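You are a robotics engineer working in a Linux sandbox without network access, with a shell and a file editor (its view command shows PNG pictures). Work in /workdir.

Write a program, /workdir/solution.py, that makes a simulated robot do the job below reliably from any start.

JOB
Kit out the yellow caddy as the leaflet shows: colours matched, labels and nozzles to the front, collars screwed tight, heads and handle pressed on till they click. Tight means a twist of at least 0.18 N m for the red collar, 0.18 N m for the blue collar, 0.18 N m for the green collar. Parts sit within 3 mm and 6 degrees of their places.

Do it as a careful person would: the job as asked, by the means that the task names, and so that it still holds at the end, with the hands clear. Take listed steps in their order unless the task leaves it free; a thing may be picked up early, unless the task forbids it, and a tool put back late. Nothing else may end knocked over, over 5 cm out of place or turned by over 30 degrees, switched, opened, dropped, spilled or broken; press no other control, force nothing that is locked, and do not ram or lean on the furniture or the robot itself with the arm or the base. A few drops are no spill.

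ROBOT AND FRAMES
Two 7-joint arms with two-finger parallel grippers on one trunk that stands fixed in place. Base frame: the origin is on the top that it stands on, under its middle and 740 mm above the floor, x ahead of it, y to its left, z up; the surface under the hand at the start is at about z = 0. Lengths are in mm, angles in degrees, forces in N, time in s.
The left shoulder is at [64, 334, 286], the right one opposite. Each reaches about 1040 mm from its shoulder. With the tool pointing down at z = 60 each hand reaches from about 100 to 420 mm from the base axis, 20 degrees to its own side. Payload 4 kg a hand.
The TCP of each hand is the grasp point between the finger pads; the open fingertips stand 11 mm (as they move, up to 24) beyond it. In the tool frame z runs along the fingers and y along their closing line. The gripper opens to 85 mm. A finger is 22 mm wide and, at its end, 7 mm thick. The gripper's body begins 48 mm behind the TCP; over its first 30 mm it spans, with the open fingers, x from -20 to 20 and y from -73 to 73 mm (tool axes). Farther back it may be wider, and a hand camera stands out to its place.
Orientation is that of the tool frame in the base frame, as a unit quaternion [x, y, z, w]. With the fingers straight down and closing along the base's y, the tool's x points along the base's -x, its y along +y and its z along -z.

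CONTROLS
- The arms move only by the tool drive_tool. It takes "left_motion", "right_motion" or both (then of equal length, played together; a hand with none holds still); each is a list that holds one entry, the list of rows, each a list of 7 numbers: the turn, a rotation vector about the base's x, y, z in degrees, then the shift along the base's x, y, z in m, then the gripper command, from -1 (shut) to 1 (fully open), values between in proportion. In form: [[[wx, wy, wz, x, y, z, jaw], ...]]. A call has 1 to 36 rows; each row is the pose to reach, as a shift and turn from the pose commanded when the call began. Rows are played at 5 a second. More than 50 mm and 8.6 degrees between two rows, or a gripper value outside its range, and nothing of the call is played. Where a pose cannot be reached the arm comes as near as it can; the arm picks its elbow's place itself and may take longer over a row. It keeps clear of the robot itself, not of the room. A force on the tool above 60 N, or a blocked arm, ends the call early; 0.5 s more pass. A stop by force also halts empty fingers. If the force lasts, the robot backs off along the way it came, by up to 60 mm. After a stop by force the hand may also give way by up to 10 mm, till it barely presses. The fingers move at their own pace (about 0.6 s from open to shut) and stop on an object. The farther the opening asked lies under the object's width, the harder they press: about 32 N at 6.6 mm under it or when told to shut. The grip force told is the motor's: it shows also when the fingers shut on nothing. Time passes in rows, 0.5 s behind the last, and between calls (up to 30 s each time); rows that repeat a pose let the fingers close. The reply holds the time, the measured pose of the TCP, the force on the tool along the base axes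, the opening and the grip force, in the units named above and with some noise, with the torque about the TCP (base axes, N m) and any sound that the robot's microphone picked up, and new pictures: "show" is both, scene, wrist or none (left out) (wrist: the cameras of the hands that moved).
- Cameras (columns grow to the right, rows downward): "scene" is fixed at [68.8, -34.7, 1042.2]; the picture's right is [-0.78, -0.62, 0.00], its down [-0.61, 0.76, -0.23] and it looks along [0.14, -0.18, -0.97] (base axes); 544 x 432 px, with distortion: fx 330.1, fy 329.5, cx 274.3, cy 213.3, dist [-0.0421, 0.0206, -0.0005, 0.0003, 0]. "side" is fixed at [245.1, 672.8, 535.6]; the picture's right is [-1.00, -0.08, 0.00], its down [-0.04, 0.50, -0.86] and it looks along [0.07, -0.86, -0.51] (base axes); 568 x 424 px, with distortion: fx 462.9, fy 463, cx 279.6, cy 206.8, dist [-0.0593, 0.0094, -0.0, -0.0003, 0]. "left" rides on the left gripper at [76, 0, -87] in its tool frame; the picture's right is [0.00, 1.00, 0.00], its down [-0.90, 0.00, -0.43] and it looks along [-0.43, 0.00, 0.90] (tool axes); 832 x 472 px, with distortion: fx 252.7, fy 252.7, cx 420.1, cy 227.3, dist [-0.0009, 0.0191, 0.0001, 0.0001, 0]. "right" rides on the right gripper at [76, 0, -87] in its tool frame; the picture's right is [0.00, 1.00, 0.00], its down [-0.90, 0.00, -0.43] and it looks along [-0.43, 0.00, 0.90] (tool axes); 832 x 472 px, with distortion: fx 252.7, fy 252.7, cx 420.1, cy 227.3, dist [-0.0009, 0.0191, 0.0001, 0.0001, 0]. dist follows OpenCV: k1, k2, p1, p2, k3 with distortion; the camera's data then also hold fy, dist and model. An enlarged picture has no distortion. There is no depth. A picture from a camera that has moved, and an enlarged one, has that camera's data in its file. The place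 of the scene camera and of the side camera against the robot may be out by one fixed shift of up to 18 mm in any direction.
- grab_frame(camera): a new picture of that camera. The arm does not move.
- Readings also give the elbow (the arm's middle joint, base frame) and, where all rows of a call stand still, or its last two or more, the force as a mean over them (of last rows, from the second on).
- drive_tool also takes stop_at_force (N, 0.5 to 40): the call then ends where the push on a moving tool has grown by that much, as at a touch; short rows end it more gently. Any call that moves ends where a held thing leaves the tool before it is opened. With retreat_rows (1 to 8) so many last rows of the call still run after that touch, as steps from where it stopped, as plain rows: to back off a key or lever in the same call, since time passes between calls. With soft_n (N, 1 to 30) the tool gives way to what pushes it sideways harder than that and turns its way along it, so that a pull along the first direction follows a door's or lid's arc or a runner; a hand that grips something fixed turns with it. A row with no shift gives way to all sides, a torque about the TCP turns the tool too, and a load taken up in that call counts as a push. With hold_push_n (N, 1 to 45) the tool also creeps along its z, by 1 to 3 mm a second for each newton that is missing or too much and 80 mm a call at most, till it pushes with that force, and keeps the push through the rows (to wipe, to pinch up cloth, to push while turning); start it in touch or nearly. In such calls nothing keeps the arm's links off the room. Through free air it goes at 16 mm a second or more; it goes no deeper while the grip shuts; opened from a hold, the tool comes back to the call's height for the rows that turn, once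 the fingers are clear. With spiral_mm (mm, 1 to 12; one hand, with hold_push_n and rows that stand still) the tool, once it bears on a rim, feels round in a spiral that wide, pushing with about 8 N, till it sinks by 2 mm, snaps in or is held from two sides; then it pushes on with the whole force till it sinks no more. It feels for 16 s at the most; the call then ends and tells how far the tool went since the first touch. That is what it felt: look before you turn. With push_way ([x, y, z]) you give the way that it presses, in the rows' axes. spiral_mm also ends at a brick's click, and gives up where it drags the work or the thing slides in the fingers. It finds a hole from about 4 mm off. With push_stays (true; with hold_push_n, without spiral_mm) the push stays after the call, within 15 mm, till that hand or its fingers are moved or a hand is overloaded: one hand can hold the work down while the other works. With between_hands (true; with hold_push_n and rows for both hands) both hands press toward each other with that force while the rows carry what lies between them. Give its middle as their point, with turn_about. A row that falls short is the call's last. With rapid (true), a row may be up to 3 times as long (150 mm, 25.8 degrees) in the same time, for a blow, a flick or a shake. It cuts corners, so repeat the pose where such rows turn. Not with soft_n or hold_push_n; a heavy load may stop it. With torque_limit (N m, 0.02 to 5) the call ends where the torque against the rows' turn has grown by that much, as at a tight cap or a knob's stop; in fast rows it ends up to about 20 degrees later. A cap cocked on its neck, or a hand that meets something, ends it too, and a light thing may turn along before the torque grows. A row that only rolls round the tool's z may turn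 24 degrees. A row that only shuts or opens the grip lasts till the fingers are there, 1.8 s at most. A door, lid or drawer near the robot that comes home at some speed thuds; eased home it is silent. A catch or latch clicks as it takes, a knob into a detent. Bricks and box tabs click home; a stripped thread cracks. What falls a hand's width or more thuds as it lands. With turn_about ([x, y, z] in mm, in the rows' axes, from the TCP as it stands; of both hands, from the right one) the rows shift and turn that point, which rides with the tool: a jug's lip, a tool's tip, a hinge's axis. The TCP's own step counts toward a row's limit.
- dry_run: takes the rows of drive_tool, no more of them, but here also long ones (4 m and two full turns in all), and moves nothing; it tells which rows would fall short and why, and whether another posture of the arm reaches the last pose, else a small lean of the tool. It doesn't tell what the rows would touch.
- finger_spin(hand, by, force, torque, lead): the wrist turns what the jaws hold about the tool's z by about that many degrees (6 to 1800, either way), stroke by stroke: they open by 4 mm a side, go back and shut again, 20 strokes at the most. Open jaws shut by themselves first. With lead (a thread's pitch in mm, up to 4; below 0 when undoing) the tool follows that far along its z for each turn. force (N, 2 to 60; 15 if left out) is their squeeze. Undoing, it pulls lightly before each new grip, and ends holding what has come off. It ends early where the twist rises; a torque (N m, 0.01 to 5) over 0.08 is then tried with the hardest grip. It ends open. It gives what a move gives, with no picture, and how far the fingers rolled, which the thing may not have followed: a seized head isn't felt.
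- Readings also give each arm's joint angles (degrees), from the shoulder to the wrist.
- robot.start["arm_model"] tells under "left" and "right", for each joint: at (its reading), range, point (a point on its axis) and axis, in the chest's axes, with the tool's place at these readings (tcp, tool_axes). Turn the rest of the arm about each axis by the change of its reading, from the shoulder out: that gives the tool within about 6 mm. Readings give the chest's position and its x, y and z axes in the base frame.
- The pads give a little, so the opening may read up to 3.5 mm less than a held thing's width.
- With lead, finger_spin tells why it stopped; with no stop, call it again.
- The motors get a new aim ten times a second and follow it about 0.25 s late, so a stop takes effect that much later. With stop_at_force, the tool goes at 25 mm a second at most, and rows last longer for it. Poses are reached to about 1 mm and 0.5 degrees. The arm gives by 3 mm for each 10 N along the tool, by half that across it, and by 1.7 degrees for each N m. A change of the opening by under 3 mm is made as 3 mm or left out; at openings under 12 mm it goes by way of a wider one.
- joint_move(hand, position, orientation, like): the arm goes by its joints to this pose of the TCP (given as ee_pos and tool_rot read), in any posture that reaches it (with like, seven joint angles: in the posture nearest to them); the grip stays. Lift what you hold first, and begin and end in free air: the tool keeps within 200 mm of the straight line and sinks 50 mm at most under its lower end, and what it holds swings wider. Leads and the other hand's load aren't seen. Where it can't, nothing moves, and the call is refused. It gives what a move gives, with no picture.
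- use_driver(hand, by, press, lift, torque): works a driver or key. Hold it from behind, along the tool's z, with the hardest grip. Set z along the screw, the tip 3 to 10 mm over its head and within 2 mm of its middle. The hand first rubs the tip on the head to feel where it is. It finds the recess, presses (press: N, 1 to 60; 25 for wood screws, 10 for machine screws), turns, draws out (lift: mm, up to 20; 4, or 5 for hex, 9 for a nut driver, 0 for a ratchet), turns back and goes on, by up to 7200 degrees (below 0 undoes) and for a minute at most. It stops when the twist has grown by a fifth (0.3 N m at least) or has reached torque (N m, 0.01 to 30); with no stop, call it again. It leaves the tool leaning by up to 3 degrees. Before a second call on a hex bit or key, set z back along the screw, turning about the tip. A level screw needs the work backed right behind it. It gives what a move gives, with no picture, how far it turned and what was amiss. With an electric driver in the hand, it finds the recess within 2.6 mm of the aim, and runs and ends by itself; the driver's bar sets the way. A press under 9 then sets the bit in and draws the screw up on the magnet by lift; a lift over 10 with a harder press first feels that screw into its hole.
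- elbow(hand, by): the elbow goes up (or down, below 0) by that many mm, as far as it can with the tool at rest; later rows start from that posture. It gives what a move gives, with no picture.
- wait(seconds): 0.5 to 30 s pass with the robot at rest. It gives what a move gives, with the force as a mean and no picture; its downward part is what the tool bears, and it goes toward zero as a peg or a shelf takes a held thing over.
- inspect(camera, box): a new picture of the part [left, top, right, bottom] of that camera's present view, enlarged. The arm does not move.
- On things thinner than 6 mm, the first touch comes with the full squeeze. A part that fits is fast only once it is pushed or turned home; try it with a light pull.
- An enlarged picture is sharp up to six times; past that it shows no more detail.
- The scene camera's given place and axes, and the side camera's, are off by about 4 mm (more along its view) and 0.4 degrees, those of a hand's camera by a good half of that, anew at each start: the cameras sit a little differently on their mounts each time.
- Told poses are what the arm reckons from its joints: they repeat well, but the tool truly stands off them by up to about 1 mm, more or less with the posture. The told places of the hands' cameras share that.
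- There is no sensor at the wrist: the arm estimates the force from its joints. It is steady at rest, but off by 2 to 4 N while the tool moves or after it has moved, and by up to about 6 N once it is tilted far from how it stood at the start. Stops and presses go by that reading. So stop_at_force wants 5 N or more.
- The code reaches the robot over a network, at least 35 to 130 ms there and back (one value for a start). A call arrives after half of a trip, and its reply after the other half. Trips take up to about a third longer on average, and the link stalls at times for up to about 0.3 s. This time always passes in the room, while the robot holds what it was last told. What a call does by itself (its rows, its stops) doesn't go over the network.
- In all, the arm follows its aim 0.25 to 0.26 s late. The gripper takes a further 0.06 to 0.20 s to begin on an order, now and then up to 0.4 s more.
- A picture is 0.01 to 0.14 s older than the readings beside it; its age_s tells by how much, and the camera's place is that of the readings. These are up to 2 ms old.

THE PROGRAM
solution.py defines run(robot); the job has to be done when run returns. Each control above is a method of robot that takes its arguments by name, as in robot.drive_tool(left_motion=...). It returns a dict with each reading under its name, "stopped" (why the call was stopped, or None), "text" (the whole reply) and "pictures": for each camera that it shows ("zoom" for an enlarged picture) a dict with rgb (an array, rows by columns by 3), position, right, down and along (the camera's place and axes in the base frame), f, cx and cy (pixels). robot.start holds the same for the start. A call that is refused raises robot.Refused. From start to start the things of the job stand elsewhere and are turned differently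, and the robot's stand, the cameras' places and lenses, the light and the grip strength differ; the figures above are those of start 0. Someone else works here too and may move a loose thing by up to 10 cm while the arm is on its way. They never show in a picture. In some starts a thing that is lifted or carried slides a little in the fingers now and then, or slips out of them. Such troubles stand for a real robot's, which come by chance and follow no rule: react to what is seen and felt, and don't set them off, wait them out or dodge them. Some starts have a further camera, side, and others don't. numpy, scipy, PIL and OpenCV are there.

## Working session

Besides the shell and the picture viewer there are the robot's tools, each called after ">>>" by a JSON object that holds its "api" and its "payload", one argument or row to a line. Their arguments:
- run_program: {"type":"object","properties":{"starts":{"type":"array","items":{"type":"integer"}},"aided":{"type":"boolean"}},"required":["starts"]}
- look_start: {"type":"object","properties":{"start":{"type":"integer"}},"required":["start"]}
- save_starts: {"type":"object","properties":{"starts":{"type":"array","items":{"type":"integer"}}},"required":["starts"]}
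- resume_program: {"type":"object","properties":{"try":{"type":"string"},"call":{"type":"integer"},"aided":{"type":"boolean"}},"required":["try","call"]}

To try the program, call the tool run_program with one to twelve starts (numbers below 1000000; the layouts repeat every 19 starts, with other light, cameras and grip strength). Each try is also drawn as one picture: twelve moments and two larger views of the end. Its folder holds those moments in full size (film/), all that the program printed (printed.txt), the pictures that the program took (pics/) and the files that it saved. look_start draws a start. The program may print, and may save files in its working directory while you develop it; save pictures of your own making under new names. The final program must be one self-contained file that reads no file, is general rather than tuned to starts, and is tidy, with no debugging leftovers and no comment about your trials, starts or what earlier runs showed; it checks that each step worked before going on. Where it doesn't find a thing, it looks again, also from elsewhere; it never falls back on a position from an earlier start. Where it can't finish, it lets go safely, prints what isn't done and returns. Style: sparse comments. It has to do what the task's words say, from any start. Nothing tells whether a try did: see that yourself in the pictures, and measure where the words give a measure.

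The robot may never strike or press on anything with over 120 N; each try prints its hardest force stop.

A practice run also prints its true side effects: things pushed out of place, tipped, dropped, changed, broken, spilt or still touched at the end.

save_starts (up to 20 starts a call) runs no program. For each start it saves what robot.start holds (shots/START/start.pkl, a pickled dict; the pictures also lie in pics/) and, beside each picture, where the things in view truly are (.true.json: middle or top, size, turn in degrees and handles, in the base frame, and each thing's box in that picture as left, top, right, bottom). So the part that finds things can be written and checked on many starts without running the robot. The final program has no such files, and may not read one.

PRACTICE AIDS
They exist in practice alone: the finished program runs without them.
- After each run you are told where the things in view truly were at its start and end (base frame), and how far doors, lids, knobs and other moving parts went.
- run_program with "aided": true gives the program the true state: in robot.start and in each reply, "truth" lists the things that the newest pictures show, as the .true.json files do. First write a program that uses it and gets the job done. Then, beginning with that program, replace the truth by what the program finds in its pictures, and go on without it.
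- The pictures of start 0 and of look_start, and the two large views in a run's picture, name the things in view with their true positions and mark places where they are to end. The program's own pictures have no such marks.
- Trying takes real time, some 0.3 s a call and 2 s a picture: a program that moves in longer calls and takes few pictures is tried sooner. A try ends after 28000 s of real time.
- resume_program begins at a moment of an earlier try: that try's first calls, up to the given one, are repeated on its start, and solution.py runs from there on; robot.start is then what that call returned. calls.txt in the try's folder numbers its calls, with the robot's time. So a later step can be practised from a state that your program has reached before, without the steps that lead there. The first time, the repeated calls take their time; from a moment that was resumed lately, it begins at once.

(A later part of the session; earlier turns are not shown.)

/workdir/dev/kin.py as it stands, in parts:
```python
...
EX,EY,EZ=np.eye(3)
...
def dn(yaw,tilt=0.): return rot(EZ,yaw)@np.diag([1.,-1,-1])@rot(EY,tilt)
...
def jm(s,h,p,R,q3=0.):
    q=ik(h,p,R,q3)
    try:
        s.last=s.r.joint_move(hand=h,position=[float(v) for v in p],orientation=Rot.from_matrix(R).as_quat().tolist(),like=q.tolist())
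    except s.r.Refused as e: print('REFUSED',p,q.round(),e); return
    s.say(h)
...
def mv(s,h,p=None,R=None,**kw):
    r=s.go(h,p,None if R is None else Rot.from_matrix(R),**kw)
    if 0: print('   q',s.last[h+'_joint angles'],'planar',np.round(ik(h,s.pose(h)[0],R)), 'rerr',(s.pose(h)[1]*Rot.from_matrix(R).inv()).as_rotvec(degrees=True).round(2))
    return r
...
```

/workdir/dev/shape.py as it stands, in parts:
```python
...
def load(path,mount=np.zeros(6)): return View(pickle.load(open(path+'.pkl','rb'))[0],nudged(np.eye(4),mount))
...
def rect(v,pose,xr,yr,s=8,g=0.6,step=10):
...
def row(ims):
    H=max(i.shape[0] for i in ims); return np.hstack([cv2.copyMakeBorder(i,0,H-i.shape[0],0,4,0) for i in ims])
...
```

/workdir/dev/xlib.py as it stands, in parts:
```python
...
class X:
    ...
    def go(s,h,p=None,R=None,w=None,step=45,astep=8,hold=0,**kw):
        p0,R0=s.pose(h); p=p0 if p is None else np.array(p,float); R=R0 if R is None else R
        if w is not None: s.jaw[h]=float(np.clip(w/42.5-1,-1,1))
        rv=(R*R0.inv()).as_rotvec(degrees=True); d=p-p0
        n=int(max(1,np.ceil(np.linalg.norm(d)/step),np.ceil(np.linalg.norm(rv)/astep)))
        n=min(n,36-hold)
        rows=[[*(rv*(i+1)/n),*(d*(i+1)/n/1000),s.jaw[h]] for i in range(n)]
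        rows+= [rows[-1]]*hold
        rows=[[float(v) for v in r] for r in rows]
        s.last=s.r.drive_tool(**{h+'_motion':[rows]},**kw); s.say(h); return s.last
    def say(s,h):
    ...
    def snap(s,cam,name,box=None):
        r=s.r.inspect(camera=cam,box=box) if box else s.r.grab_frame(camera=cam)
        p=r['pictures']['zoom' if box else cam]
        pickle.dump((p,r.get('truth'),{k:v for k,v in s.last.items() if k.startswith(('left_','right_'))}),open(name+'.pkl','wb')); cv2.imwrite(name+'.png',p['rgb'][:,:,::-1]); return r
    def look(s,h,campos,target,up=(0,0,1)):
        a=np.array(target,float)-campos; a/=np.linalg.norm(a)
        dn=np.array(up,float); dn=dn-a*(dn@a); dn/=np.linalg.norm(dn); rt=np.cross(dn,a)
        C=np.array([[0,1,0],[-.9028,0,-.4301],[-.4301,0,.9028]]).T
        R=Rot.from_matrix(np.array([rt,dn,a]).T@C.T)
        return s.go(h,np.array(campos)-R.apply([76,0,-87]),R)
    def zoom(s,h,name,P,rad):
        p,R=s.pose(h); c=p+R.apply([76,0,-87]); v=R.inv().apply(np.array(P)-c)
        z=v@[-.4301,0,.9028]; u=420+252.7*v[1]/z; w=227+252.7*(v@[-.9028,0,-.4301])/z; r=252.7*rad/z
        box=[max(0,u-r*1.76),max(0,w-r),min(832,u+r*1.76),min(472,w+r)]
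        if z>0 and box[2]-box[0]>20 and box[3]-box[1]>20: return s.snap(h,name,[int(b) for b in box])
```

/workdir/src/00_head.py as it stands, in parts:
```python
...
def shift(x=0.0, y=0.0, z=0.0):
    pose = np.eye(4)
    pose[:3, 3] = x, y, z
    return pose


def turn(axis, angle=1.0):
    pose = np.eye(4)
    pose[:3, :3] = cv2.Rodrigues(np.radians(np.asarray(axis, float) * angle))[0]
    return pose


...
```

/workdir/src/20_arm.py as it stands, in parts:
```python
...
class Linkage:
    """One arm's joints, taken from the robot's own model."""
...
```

>>> {"api": "run_program", "payload": {
  "starts": [5,2,15,16,8,12],
  "aided": true
}}

```text
start 5: the program ran to its end; ended at 26 s after 33 calls; force stops 0; side effects: none; picture: runs/009_start5/film.png
truly, at the start (base frame, mm): cleaning caddy middle [236.0, 173.0, 29.0], turned 90.0 degrees; red-banded sprayer bottle middle [412.0, 503.0, 70.0], turned 39.0 degrees; dip tube middle [377.0, -63.0, 88.0], turned -84.0 degrees; blue-banded sprayer bottle middle [33.0, 175.0, 70.0], turned -33.0 degrees; dip tube middle [384.0, -126.0, 88.0], turned -84.0 degrees; green-banded sprayer bottle middle [389.0, 297.0, 70.0], turned 158.0 degrees; dip tube middle [391.0, -190.0, 88.0], turned -84.0 degrees; scrubbing brush middle [290.0, 455.0, 59.0], turned 170.0 degrees; pumice block middle [223.0, 417.0, 38.0], turned -105.0 degrees; red collar middle [237.0, -143.0, 19.0], turned -84.0 degrees; red trigger head middle [316.0, -198.0, 46.0], turned -84.0 degrees; blue collar middle [244.0, -207.0, 19.0], turned -84.0 degrees; blue trigger head middle [302.0, -71.0, 46.0], turned -84.0 degrees; green collar middle [226.0, -61.0, 19.0], turned 176.0 degrees; green trigger head middle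 [309.0, -135.0, 46.0], turned -84.0 degrees; caddy handle middle [450.0, -149.0, 125.0], turned -84.0 degrees
truly, at the end (base frame, mm): cleaning caddy middle [236.0, 173.0, 29.0], turned 90.0 degrees; red-banded sprayer bottle middle [412.0, 503.0, 70.0], turned 39.0 degrees; dip tube middle [377.0, -63.0, 88.0], turned -84.0 degrees; blue-banded sprayer bottle middle [33.0, 175.0, 70.0], turned -33.0 degrees; dip tube middle [384.0, -126.0, 88.0], turned -84.0 degrees; green-banded sprayer bottle middle [389.0, 297.0, 70.0], turned 158.0 degrees; dip tube middle [391.0, -190.0, 88.0], turned -84.0 degrees; scrubbing brush middle [290.0, 455.0, 59.0], turned 170.0 degrees; pumice block middle [223.0, 417.0, 38.0], turned -105.0 degrees; red collar middle [237.0, -143.0, 19.0], turned -84.0 degrees; red trigger head middle [316.0, -198.0, 46.0], turned -84.0 degrees; blue collar middle [244.0, -207.0, 19.0], turned -84.0 degrees; blue trigger head middle [302.0, -71.0, 46.0], turned -84.0 degrees; green collar middle [226.0, -61.0, 19.0], turned 176.0 degrees; green trigger head middle [309.0, -135.0, 46.0], turned -84.0 degrees; caddy handle middle [450.0, -149.0, 125.0], turned -84.0 degrees
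t5.1 right [339.9, -259.8, 400.4] F [0.1, 1.2, -1.1] T [-0.17, 0.0, 0.02] w 85.1 0.1 []
t8.8 left [400.2, 19.7, 420.7] F [0.4, -0.3, 0.4] T [-0.05, 0.16, -0.16] w 85.1 0.0 []
t13.2 left [200.3, 100.0, 400.2] F [-0.4, -0.1, 0.5] T [0.11, -0.07, -0.09] w 85.1 0.0 []
t20.9 left [400.1, -0.2, 419.5] F [0.2, -0.1, 0.5] T [-0.15, 0.12, -0.07] w 85.1 0.0 []
t25.3 left [399.6, 420.8, 420.1] F [-0.7, -0.1, 0.1] T [0.02, -0.06, -0.04] w 85.1 0.0 []

start 2: the program ran to its end; ended at 31 s after 33 calls; force stops 0; side effects: none; picture: runs/009_start2/film.png
truly, at the start (base frame, mm): cleaning caddy middle [321.0, -85.0, 29.0], turned -86.0 degrees; red-banded sprayer bottle middle [351.0, 121.0, 70.0], turned 143.0 degrees; dip tube middle [377.0, -324.0, 88.0], turned -108.0 degrees; blue-banded sprayer bottle middle [164.0, -16.0, 70.0], turned -44.0 degrees; dip tube middle [358.0, -384.0, 88.0], turned -108.0 degrees; green-banded sprayer bottle middle [254.0, 169.0, 70.0], turned 32.0 degrees; dip tube middle [338.0, -445.0, 88.0], turned -108.0 degrees; scrubbing brush middle [362.0, 227.0, 59.0], turned -166.0 degrees; pumice block middle [420.0, 303.0, 38.0], turned 159.0 degrees; red collar middle [196.0, -341.0, 19.0], turned -153.0 degrees; red trigger head middle [266.0, -422.0, 46.0], turned -108.0 degrees; blue collar middle [171.0, -411.0, 18.0], turned 105.0 degrees; blue trigger head middle [305.0, -300.0, 46.0], turned -108.0 degrees; green collar middle [223.0, -272.0, 19.0], turned 131.0 degrees; green trigger head middle [286.0, -361.0, 46.0], turned -108.0 degrees; caddy handle middle [408.0, -432.0, 125.0], turned -108.0 degrees
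truly, at the end (base frame, mm): cleaning caddy middle [321.0, -85.0, 29.0], turned -86.0 degrees; red-banded sprayer bottle middle [351.0, 121.0, 70.0], turned 143.0 degrees; dip tube middle [377.0, -324.0, 88.0], turned -108.0 degrees; blue-banded sprayer bottle middle [164.0, -16.0, 70.0], turned -44.0 degrees; dip tube middle [358.0, -384.0, 88.0], turned -108.0 degrees; green-banded sprayer bottle middle [254.0, 169.0, 70.0], turned 32.0 degrees; dip tube middle [338.0, -445.0, 88.0], turned -108.0 degrees; scrubbing brush middle [362.0, 227.0, 59.0], turned -166.0 degrees; pumice block middle [420.0, 303.0, 38.0], turned 159.0 degrees; red collar middle [196.0, -341.0, 19.0], turned -153.0 degrees; red trigger head middle [266.0, -422.0, 46.0], turned -108.0 degrees; blue collar middle [171.0, -411.0, 18.0], turned 105.0 degrees; blue trigger head middle [305.0, -300.0, 46.0], turned -108.0 degrees; green collar middle [223.0, -272.0, 19.0], turned 131.0 degrees; green trigger head middle [286.0, -361.0, 46.0], turned -108.0 degrees; caddy handle middle [408.0, -432.0, 125.0], turned -108.0 degrees
t13.3 right [339.8, -260.1, 400.0] F [1.2, 0.1, 0.7] T [0.01, 0.23, -0.13] w 85.2 0.1 []
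t15.2 left [400.1, 20.6, 419.7] F [-0.6, -1.9, -0.5] T [0.44, -0.15, 0.06] w 85.2 0.0 []
t19.3 left [199.9, 100.1, 399.8] F [-0.5, -2.9, 0.2] T [0.5, -0.02, 0.09] w 85.2 0.0 []
t26.8 left [400.0, 0.1, 419.7] F [0.1, 0.2, 0.4] T [0.04, -0.03, -0.07] w 85.2 0.0 []
t30.7 left [399.7, 419.5, 420.0] F [1.6, -1.9, -0.6] T [0.36, 0.11, -0.05] w 85.2 0.1 []

start 15: the program ran to its end; ended at 31 s after 33 calls; force stops 0; side effects: none; picture: runs/009_start15/film.png
truly, at the start (base frame, mm): cleaning caddy middle [292.0, -52.0, 29.0], turned -91.0 degrees; red-banded sprayer bottle middle [422.0, -13.0, 70.0], turned -110.0 degrees; dip tube middle [389.0, -304.0, 88.0], turned -93.0 degrees; blue-banded sprayer bottle middle [425.0, 309.0, 70.0], turned 12.0 degrees; dip tube middle [385.0, -368.0, 88.0], turned -93.0 degrees; green-banded sprayer bottle middle [421.0, 176.0, 70.0], turned -155.0 degrees; dip tube middle [381.0, -432.0, 88.0], turned -93.0 degrees; scrubbing brush middle [205.0, 254.0, 59.0], turned 97.0 degrees; pumice block middle [133.0, -97.0, 38.0], turned -120.0 degrees; red collar middle [219.0, -360.0, 19.0], turned 20.0 degrees; red trigger head middle [306.0, -427.0, 46.0], turned -93.0 degrees; blue collar middle [233.0, -423.0, 19.0], turned -93.0 degrees; blue trigger head middle [311.0, -271.0, 21.0], turned 87.0 degrees; green collar middle [241.0, -295.0, 19.0], turned -93.0 degrees; green trigger head middle [309.0, -363.0, 46.0], turned -93.0 degrees; caddy handle middle [446.0, -402.0, 125.0], turned -93.0 degrees
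truly, at the end (base frame, mm): cleaning caddy middle [292.0, -52.0, 29.0], turned -91.0 degrees; red-banded sprayer bottle middle [422.0, -13.0, 70.0], turned -110.0 degrees; dip tube middle [389.0, -304.0, 88.0], turned -93.0 degrees; blue-banded sprayer bottle middle [425.0, 309.0, 70.0], turned 12.0 degrees; dip tube middle [385.0, -368.0, 88.0], turned -93.0 degrees; green-banded sprayer bottle middle [421.0, 176.0, 70.0], turned -155.0 degrees; dip tube middle [381.0, -432.0, 88.0], turned -93.0 degrees; scrubbing brush middle [205.0, 254.0, 59.0], turned 97.0 degrees; pumice block middle [133.0, -97.0, 38.0], turned -120.0 degrees; red collar middle [219.0, -360.0, 19.0], turned 20.0 degrees; red trigger head middle [306.0, -427.0, 46.0], turned -93.0 degrees; blue collar middle [233.0, -423.0, 19.0], turned -93.0 degrees; blue trigger head middle [311.0, -271.0, 21.0], turned 87.0 degrees; green collar middle [241.0, -295.0, 19.0], turned -93.0 degrees; green trigger head middle [309.0, -363.0, 46.0], turned -93.0 degrees; caddy handle middle [446.0, -402.0, 125.0], turned -93.0 degrees
t13.1 right [339.7, -260.0, 400.5] F [1.9, 2.6, 0.7] T [-0.21, 0.36, -0.08] w 85.2 0.1 []
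t15.4 left [399.7, 20.1, 420.3] F [1.9, -0.2, -1.0] T [-0.1, 0.29, 0.02] w 85.2 0.0 []
t19.3 left [199.8, 100.1, 399.9] F [0.7, -0.7, -1.2] T [0.22, 0.02, 0.07] w 85.2 0.1 []
t26.6 left [400.1, -0.2, 419.7] F [-1.6, -1.2, -0.5] T [0.24, -0.32, 0.12] w 85.2 0.1 []
t30.4 left [399.6, 420.0, 420.1] F [0.3, -2.3, -0.3] T [0.34, 0.01, 0.07] w 85.2 0.1 []

start 16: the program ran to its end; ended at 33 s after 33 calls; force stops 0; side effects: none; picture: runs/009_start16/film.png
truly, at the start (base frame, mm): cleaning caddy middle [265.0, -53.0, 29.0], turned -86.0 degrees; red-banded sprayer bottle middle [108.0, 149.0, 70.0], turned 169.0 degrees; dip tube middle [360.0, -348.0, 88.0], turned -101.0 degrees; blue-banded sprayer bottle middle [331.0, 186.0, 70.0], turned 117.0 degrees; dip tube middle [348.0, -410.0, 88.0], turned -101.0 degrees; green-banded sprayer bottle middle [458.0, -182.0, 70.0], turned -61.0 degrees; dip tube middle [335.0, -473.0, 88.0], turned -101.0 degrees; scrubbing brush middle [167.0, 281.0, 59.0], turned 105.0 degrees; pumice block middle [428.0, -9.0, 38.0], turned -97.0 degrees; red collar middle [203.0, -381.0, 19.0], turned -101.0 degrees; red trigger head middle [246.0, -465.0, 20.0], turned -149.0 degrees; blue collar middle [190.0, -444.0, 19.0], turned -101.0 degrees; blue trigger head middle [286.0, -333.0, 46.0], turned -101.0 degrees; green collar middle [215.0, -318.0, 19.0], turned -101.0 degrees; green trigger head middle [274.0, -395.0, 46.0], turned -101.0 degrees; caddy handle middle [403.0, -452.0, 125.0], turned -101.0 degrees
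truly, at the end (base frame, mm): cleaning caddy middle [265.0, -53.0, 29.0], turned -86.0 degrees; red-banded sprayer bottle middle [108.0, 149.0, 70.0], turned 169.0 degrees; dip tube middle [360.0, -348.0, 88.0], turned -101.0 degrees; blue-banded sprayer bottle middle [331.0, 186.0, 70.0], turned 117.0 degrees; dip tube middle [348.0, -410.0, 88.0], turned -101.0 degrees; green-banded sprayer bottle middle [458.0, -182.0, 70.0], turned -61.0 degrees; dip tube middle [335.0, -473.0, 88.0], turned -101.0 degrees; scrubbing brush middle [167.0, 281.0, 59.0], turned 105.0 degrees; pumice block middle [428.0, -9.0, 38.0], turned -97.0 degrees; red collar middle [203.0, -381.0, 19.0], turned -101.0 degrees; red trigger head middle [246.0, -465.0, 20.0], turned -149.0 degrees; blue collar middle [190.0, -444.0, 19.0], turned -101.0 degrees; blue trigger head middle [286.0, -333.0, 46.0], turned -101.0 degrees; green collar middle [215.0, -318.0, 19.0], turned -101.0 degrees; green trigger head middle [274.0, -395.0, 46.0], turned -101.0 degrees; caddy handle middle [403.0, -452.0, 125.0], turned -101.0 degrees
t13.8 right [340.0, -260.1, 400.1] F [2.4, 0.0, 0.8] T [-0.07, 0.31, 0.05] w 85.1 0.0 []
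t16.1 left [400.3, 20.6, 419.9] F [-0.1, 0.0, -0.5] T [0.06, -0.12, 0.11] w 85.1 0.0 []
t20.3 left [200.3, 99.9, 400.2] F [0.7, -1.0, 1.0] T [0.15, 0.15, 0.12] w 85.1 0.1 []
t27.9 left [400.4, 0.5, 419.8] F [0.4, -0.9, -0.3] T [0.29, -0.02, 0.09] w 85.1 0.0 []
t32.1 left [399.2, 420.8, 419.7] F [-0.1, -0.3, 0.1] T [-0.05, -0.23, 0.19] w 85.1 0.1 []

start 8: the program ran to its end; ended at 25 s after 33 calls; force stops 0; side effects: none; picture: runs/009_start8/film.png
truly, at the start (base frame, mm): cleaning caddy middle [335.0, 8.0, 29.0], turned 177.0 degrees; red-banded sprayer bottle middle [301.0, 282.0, 70.0], turned 42.0 degrees; dip tube middle [373.0, -217.0, 88.0], turned -95.0 degrees; blue-banded sprayer bottle middle [392.0, 320.0, 70.0], turned 168.0 degrees; dip tube middle [367.0, -281.0, 88.0], turned -95.0 degrees; green-banded sprayer bottle middle [200.0, 294.0, 70.0], turned 114.0 degrees; dip tube middle [361.0, -345.0, 88.0], turned -95.0 degrees; scrubbing brush middle [112.0, 102.0, 59.0], turned 155.0 degrees; pumice block middle [247.0, 178.0, 38.0], turned 18.0 degrees; red collar middle [219.0, -267.0, 19.0], turned -95.0 degrees; red trigger head middle [285.0, -338.0, 46.0], turned -95.0 degrees; blue collar middle [213.0, -331.0, 19.0], turned -95.0 degrees; blue trigger head middle [298.0, -210.0, 46.0], turned -95.0 degrees; green collar middle [226.0, -203.0, 19.0], turned -95.0 degrees; green trigger head middle [292.0, -274.0, 46.0], turned -95.0 degrees; caddy handle middle [427.0, -317.0, 125.0], turned -95.0 degrees
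truly, at the end (base frame, mm): cleaning caddy middle [335.0, 8.0, 29.0], turned 177.0 degrees; red-banded sprayer bottle middle [301.0, 282.0, 70.0], turned 42.0 degrees; dip tube middle [373.0, -217.0, 88.0], turned -95.0 degrees; blue-banded sprayer bottle middle [392.0, 320.0, 70.0], turned 168.0 degrees; dip tube middle [367.0, -281.0, 88.0], turned -95.0 degrees; green-banded sprayer bottle middle [200.0, 294.0, 70.0], turned 114.0 degrees; dip tube middle [361.0, -345.0, 88.0], turned -95.0 degrees; scrubbing brush middle [112.0, 102.0, 59.0], turned 155.0 degrees; pumice block middle [247.0, 178.0, 38.0], turned 18.0 degrees; red collar middle [219.0, -267.0, 19.0], turned -95.0 degrees; red trigger head middle [285.0, -338.0, 46.0], turned -95.0 degrees; blue collar middle [213.0, -331.0, 19.0], turned -95.0 degrees; blue trigger head middle [298.0, -210.0, 46.0], turned -95.0 degrees; green collar middle [226.0, -203.0, 19.0], turned -95.0 degrees; green trigger head middle [292.0, -274.0, 46.0], turned -95.0 degrees; caddy handle middle [427.0, -317.0, 125.0], turned -95.0 degrees
t6.5 right [339.4, -260.2, 400.3] F [-1.7, -1.0, -0.6] T [0.29, -0.28, 0.04] w 85.2 0.1 []
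t8.6 left [400.0, 19.9, 420.5] F [2.4, 0.5, 0.4] T [-0.28, 0.37, 0.13] w 85.2 0.1 []
t12.9 left [199.5, 99.9, 400.0] F [2.9, 1.1, 1.0] T [-0.27, 0.31, 0.03] w 85.2 0.1 []
t20.5 left [400.3, 0.2, 419.4] F [-0.4, 0.3, 0.7] T [-0.29, 0.03, 0.23] w 85.2 0.1 []
t24.8 left [400.1, 420.3, 420.3] F [1.1, -0.8, -0.8] T [-0.13, 0.35, -0.07] w 85.2 0.1 []

start 12: the program ran to its end; ended at 24 s after 33 calls; force stops 0; side effects: none; picture: runs/009_start12/film.png
truly, at the start (base frame, mm): cleaning caddy middle [293.0, 158.0, 29.0], turned -86.0 degrees; red-banded sprayer bottle middle [119.0, 435.0, 70.0], turned -73.0 degrees; dip tube middle [311.0, -97.0, 88.0], turned -104.0 degrees; blue-banded sprayer bottle middle [82.0, 202.0, 70.0], turned -176.0 degrees; dip tube middle [296.0, -159.0, 88.0], turned -104.0 degrees; green-banded sprayer bottle middle [303.0, 361.0, 70.0], turned 116.0 degrees; dip tube middle [280.0, -221.0, 88.0], turned -104.0 degrees; scrubbing brush middle [419.0, 280.0, 59.0], turned -65.0 degrees; pumice block middle [389.0, 417.0, 38.0], turned -54.0 degrees; red collar middle [152.0, -123.0, 19.0], turned -104.0 degrees; red trigger head middle [207.0, -203.0, 46.0], turned -104.0 degrees; blue collar middle [137.0, -185.0, 19.0], turned -104.0 degrees; blue trigger head middle [238.0, -79.0, 46.0], turned -104.0 degrees; green collar middle [168.0, -61.0, 19.0], turned -104.0 degrees; green trigger head middle [222.0, -141.0, 46.0], turned -104.0 degrees; caddy handle middle [350.0, -203.0, 125.0], turned -104.0 degrees
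truly, at the end (base frame, mm): cleaning caddy middle [293.0, 158.0, 29.0], turned -86.0 degrees; red-banded sprayer bottle middle [119.0, 435.0, 70.0], turned -73.0 degrees; dip tube middle [311.0, -97.0, 88.0], turned -104.0 degrees; blue-banded sprayer bottle middle [82.0, 202.0, 70.0], turned -176.0 degrees; dip tube middle [296.0, -159.0, 88.0], turned -104.0 degrees; green-banded sprayer bottle middle [303.0, 361.0, 70.0], turned 116.0 degrees; dip tube middle [280.0, -221.0, 88.0], turned -104.0 degrees; scrubbing brush middle [419.0, 280.0, 59.0], turned -65.0 degrees; pumice block middle [389.0, 417.0, 38.0], turned -54.0 degrees; red collar middle [152.0, -123.0, 19.0], turned -104.0 degrees; red trigger head middle [207.0, -203.0, 46.0], turned -104.0 degrees; blue collar middle [137.0, -185.0, 19.0], turned -104.0 degrees; blue trigger head middle [238.0, -79.0, 46.0], turned -104.0 degrees; green collar middle [168.0, -61.0, 19.0], turned -104.0 degrees; green trigger head middle [222.0, -141.0, 46.0], turned -104.0 degrees; caddy handle middle [350.0, -203.0, 125.0], turned -104.0 degrees
t5.3 right [340.1, -260.1, 399.8] F [0.4, -0.2, 0.9] T [0.28, -0.07, 0.03] w 85.3 0.0 []
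t7.8 left [400.2, 19.8, 420.6] F [0.2, -0.3, -3.2] T [0.04, 0.21, -0.02] w 85.3 0.0 []
t12.0 left [199.8, 100.1, 399.7] F [0.7, -2.5, -1.4] T [0.42, 0.19, -0.03] w 85.3 0.1 []
t19.6 left [400.2, -0.3, 419.8] F [0.7, -1.1, -3.4] T [0.0, 0.32, -0.1] w 85.3 0.0 []
t23.8 left [399.5, 420.3, 420.4] F [0.6, -0.9, -1.8] T [0.0, 0.32, -0.12] w 85.3 0.1 []
```

```bash
cd /workdir; du -sh runs; ls runs
```

```text
666M	runs
002_start0
003_start0
004_start15
005_start0
006_start10
007_start10
008_start10
009_start12
009_start15
009_start16
009_start2
009_start5
009_start8
```

```bash
cd /workdir
cat > dev/e6.py <<'E'
def run(robot):
    x=X(robot)
    x.jm('right',[380,-230,290],dn(0))
    x.look('left',np.array([380,80,400.]),[380,-230,330])
    x.zoom('left','side0',[400,-230,420],170)
    x.mv('right',[380,-230,290],dn(-90)); x.zoom('left','front85',[380,-230,370],110)
    x.mv('right',w=30); x.zoom('left','front30',[380,-230,370],110)
    x.mv('right',[380,-230,290],dn(0)); x.mv('right',[380,-230,290],dn(90),w=0); x.zoom('left','back0',[380,-230,420],170)
    for w in (12,30,55): x.mv('right',w=w); x.snap('right',f'own{w}')
E
cat dev/xlib.py dev/kin.py dev/e6.py | sed 's/; s.say(h)//; s/^    s.say(h)$//' > solution.py
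```

```text
(no output)
```

>>> {"api": "run_program", "payload": {
  "starts": [0],
  "aided": true
}}

```text
start 0: the program ran to its end; ended at 25 s after 16 calls; force stops 0; side effects: none; picture: runs/010_start0/film.png
truly, at the start (base frame, mm): cleaning caddy middle [288.0, -56.0, 29.0], turned -88.0 degrees; red-banded sprayer bottle middle [264.0, 165.0, 70.0], turned 107.0 degrees; dip tube middle [287.0, -316.0, 88.0], turned -59.0 degrees; blue-banded sprayer bottle middle [442.0, -36.0, 70.0], turned 81.0 degrees; dip tube middle [319.0, -371.0, 88.0], turned -59.0 degrees; green-banded sprayer bottle middle [128.0, 49.0, 70.0], turned 128.0 degrees; dip tube middle [352.0, -426.0, 88.0], turned -59.0 degrees; scrubbing brush middle [118.0, 258.0, 59.0], turned 175.0 degrees; pumice block middle [342.0, 180.0, 38.0], turned 169.0 degrees; red collar middle [192.0, -446.0, 19.0], turned -59.0 degrees; red trigger head middle [287.0, -464.0, 46.0], turned -59.0 degrees; blue collar middle [225.0, -501.0, 19.0], turned -59.0 degrees; blue trigger head middle [222.0, -354.0, 46.0], turned -59.0 degrees; green collar middle [159.0, -391.0, 19.0], turned -59.0 degrees; green trigger head middle [233.0, -398.0, 20.0], turned -104.0 degrees; caddy handle middle [389.0, -364.0, 125.0], turned -59.0 degrees
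truly, at the end (base frame, mm): cleaning caddy middle [288.0, -56.0, 29.0], turned -88.0 degrees; red-banded sprayer bottle middle [264.0, 165.0, 70.0], turned 107.0 degrees; dip tube middle [287.0, -316.0, 88.0], turned -59.0 degrees; blue-banded sprayer bottle middle [442.0, -36.0, 70.0], turned 81.0 degrees; dip tube middle [319.0, -371.0, 88.0], turned -59.0 degrees; green-banded sprayer bottle middle [128.0, 49.0, 70.0], turned 128.0 degrees; dip tube middle [352.0, -426.0, 88.0], turned -59.0 degrees; scrubbing brush middle [118.0, 258.0, 59.0], turned 175.0 degrees; pumice block middle [342.0, 180.0, 38.0], turned 169.0 degrees; red collar middle [192.0, -446.0, 19.0], turned -59.0 degrees; red trigger head middle [287.0, -464.0, 46.0], turned -59.0 degrees; blue collar middle [225.0, -501.0, 19.0], turned -59.0 degrees; blue trigger head middle [222.0, -354.0, 46.0], turned -59.0 degrees; green collar middle [159.0, -391.0, 19.0], turned -59.0 degrees; green trigger head middle [233.0, -398.0, 20.0], turned -104.0 degrees; caddy handle middle [389.0, -364.0, 125.0], turned -59.0 degrees
```

```bash
cd /workdir; cat >> dev/shape.py <<'E'
def toolpose(r,h):
    T=shift(*r[h+'_ee_pos']); T[:3,:3]=Rotation.from_quat(r[h+'_tool_rot']).as_matrix(); return T
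E
cat > /tmp/r.py <<'E'
exec(open('/workdir/dev/shape.py').read())
D='/workdir/runs/010_start0/'; ims=[]
for n,A,xr,yr in(('side0',turn(EX,90),(-80,140),(-300,40)),('back0',turn(EZ,90)@turn(EX,90),(-90,90),(-300,40)),('front85',turn(EZ,90)@turn(EX,90),(-20,90),(-150,40)),('front30',turn(EZ,90)@turn(EX,90),(-20,90),(-150,40))):
    T=toolpose(pickle.load(open(D+n+'.pkl','rb'))[2],'right')
    ims.append(rect(load(D+n),T@A,xr,yr,850/(yr[1]-yr[0]),step=20))
cv2.imwrite('/tmp/a.png',row(ims))
E
python3 /tmp/r.py
```

```text
(no output)
```

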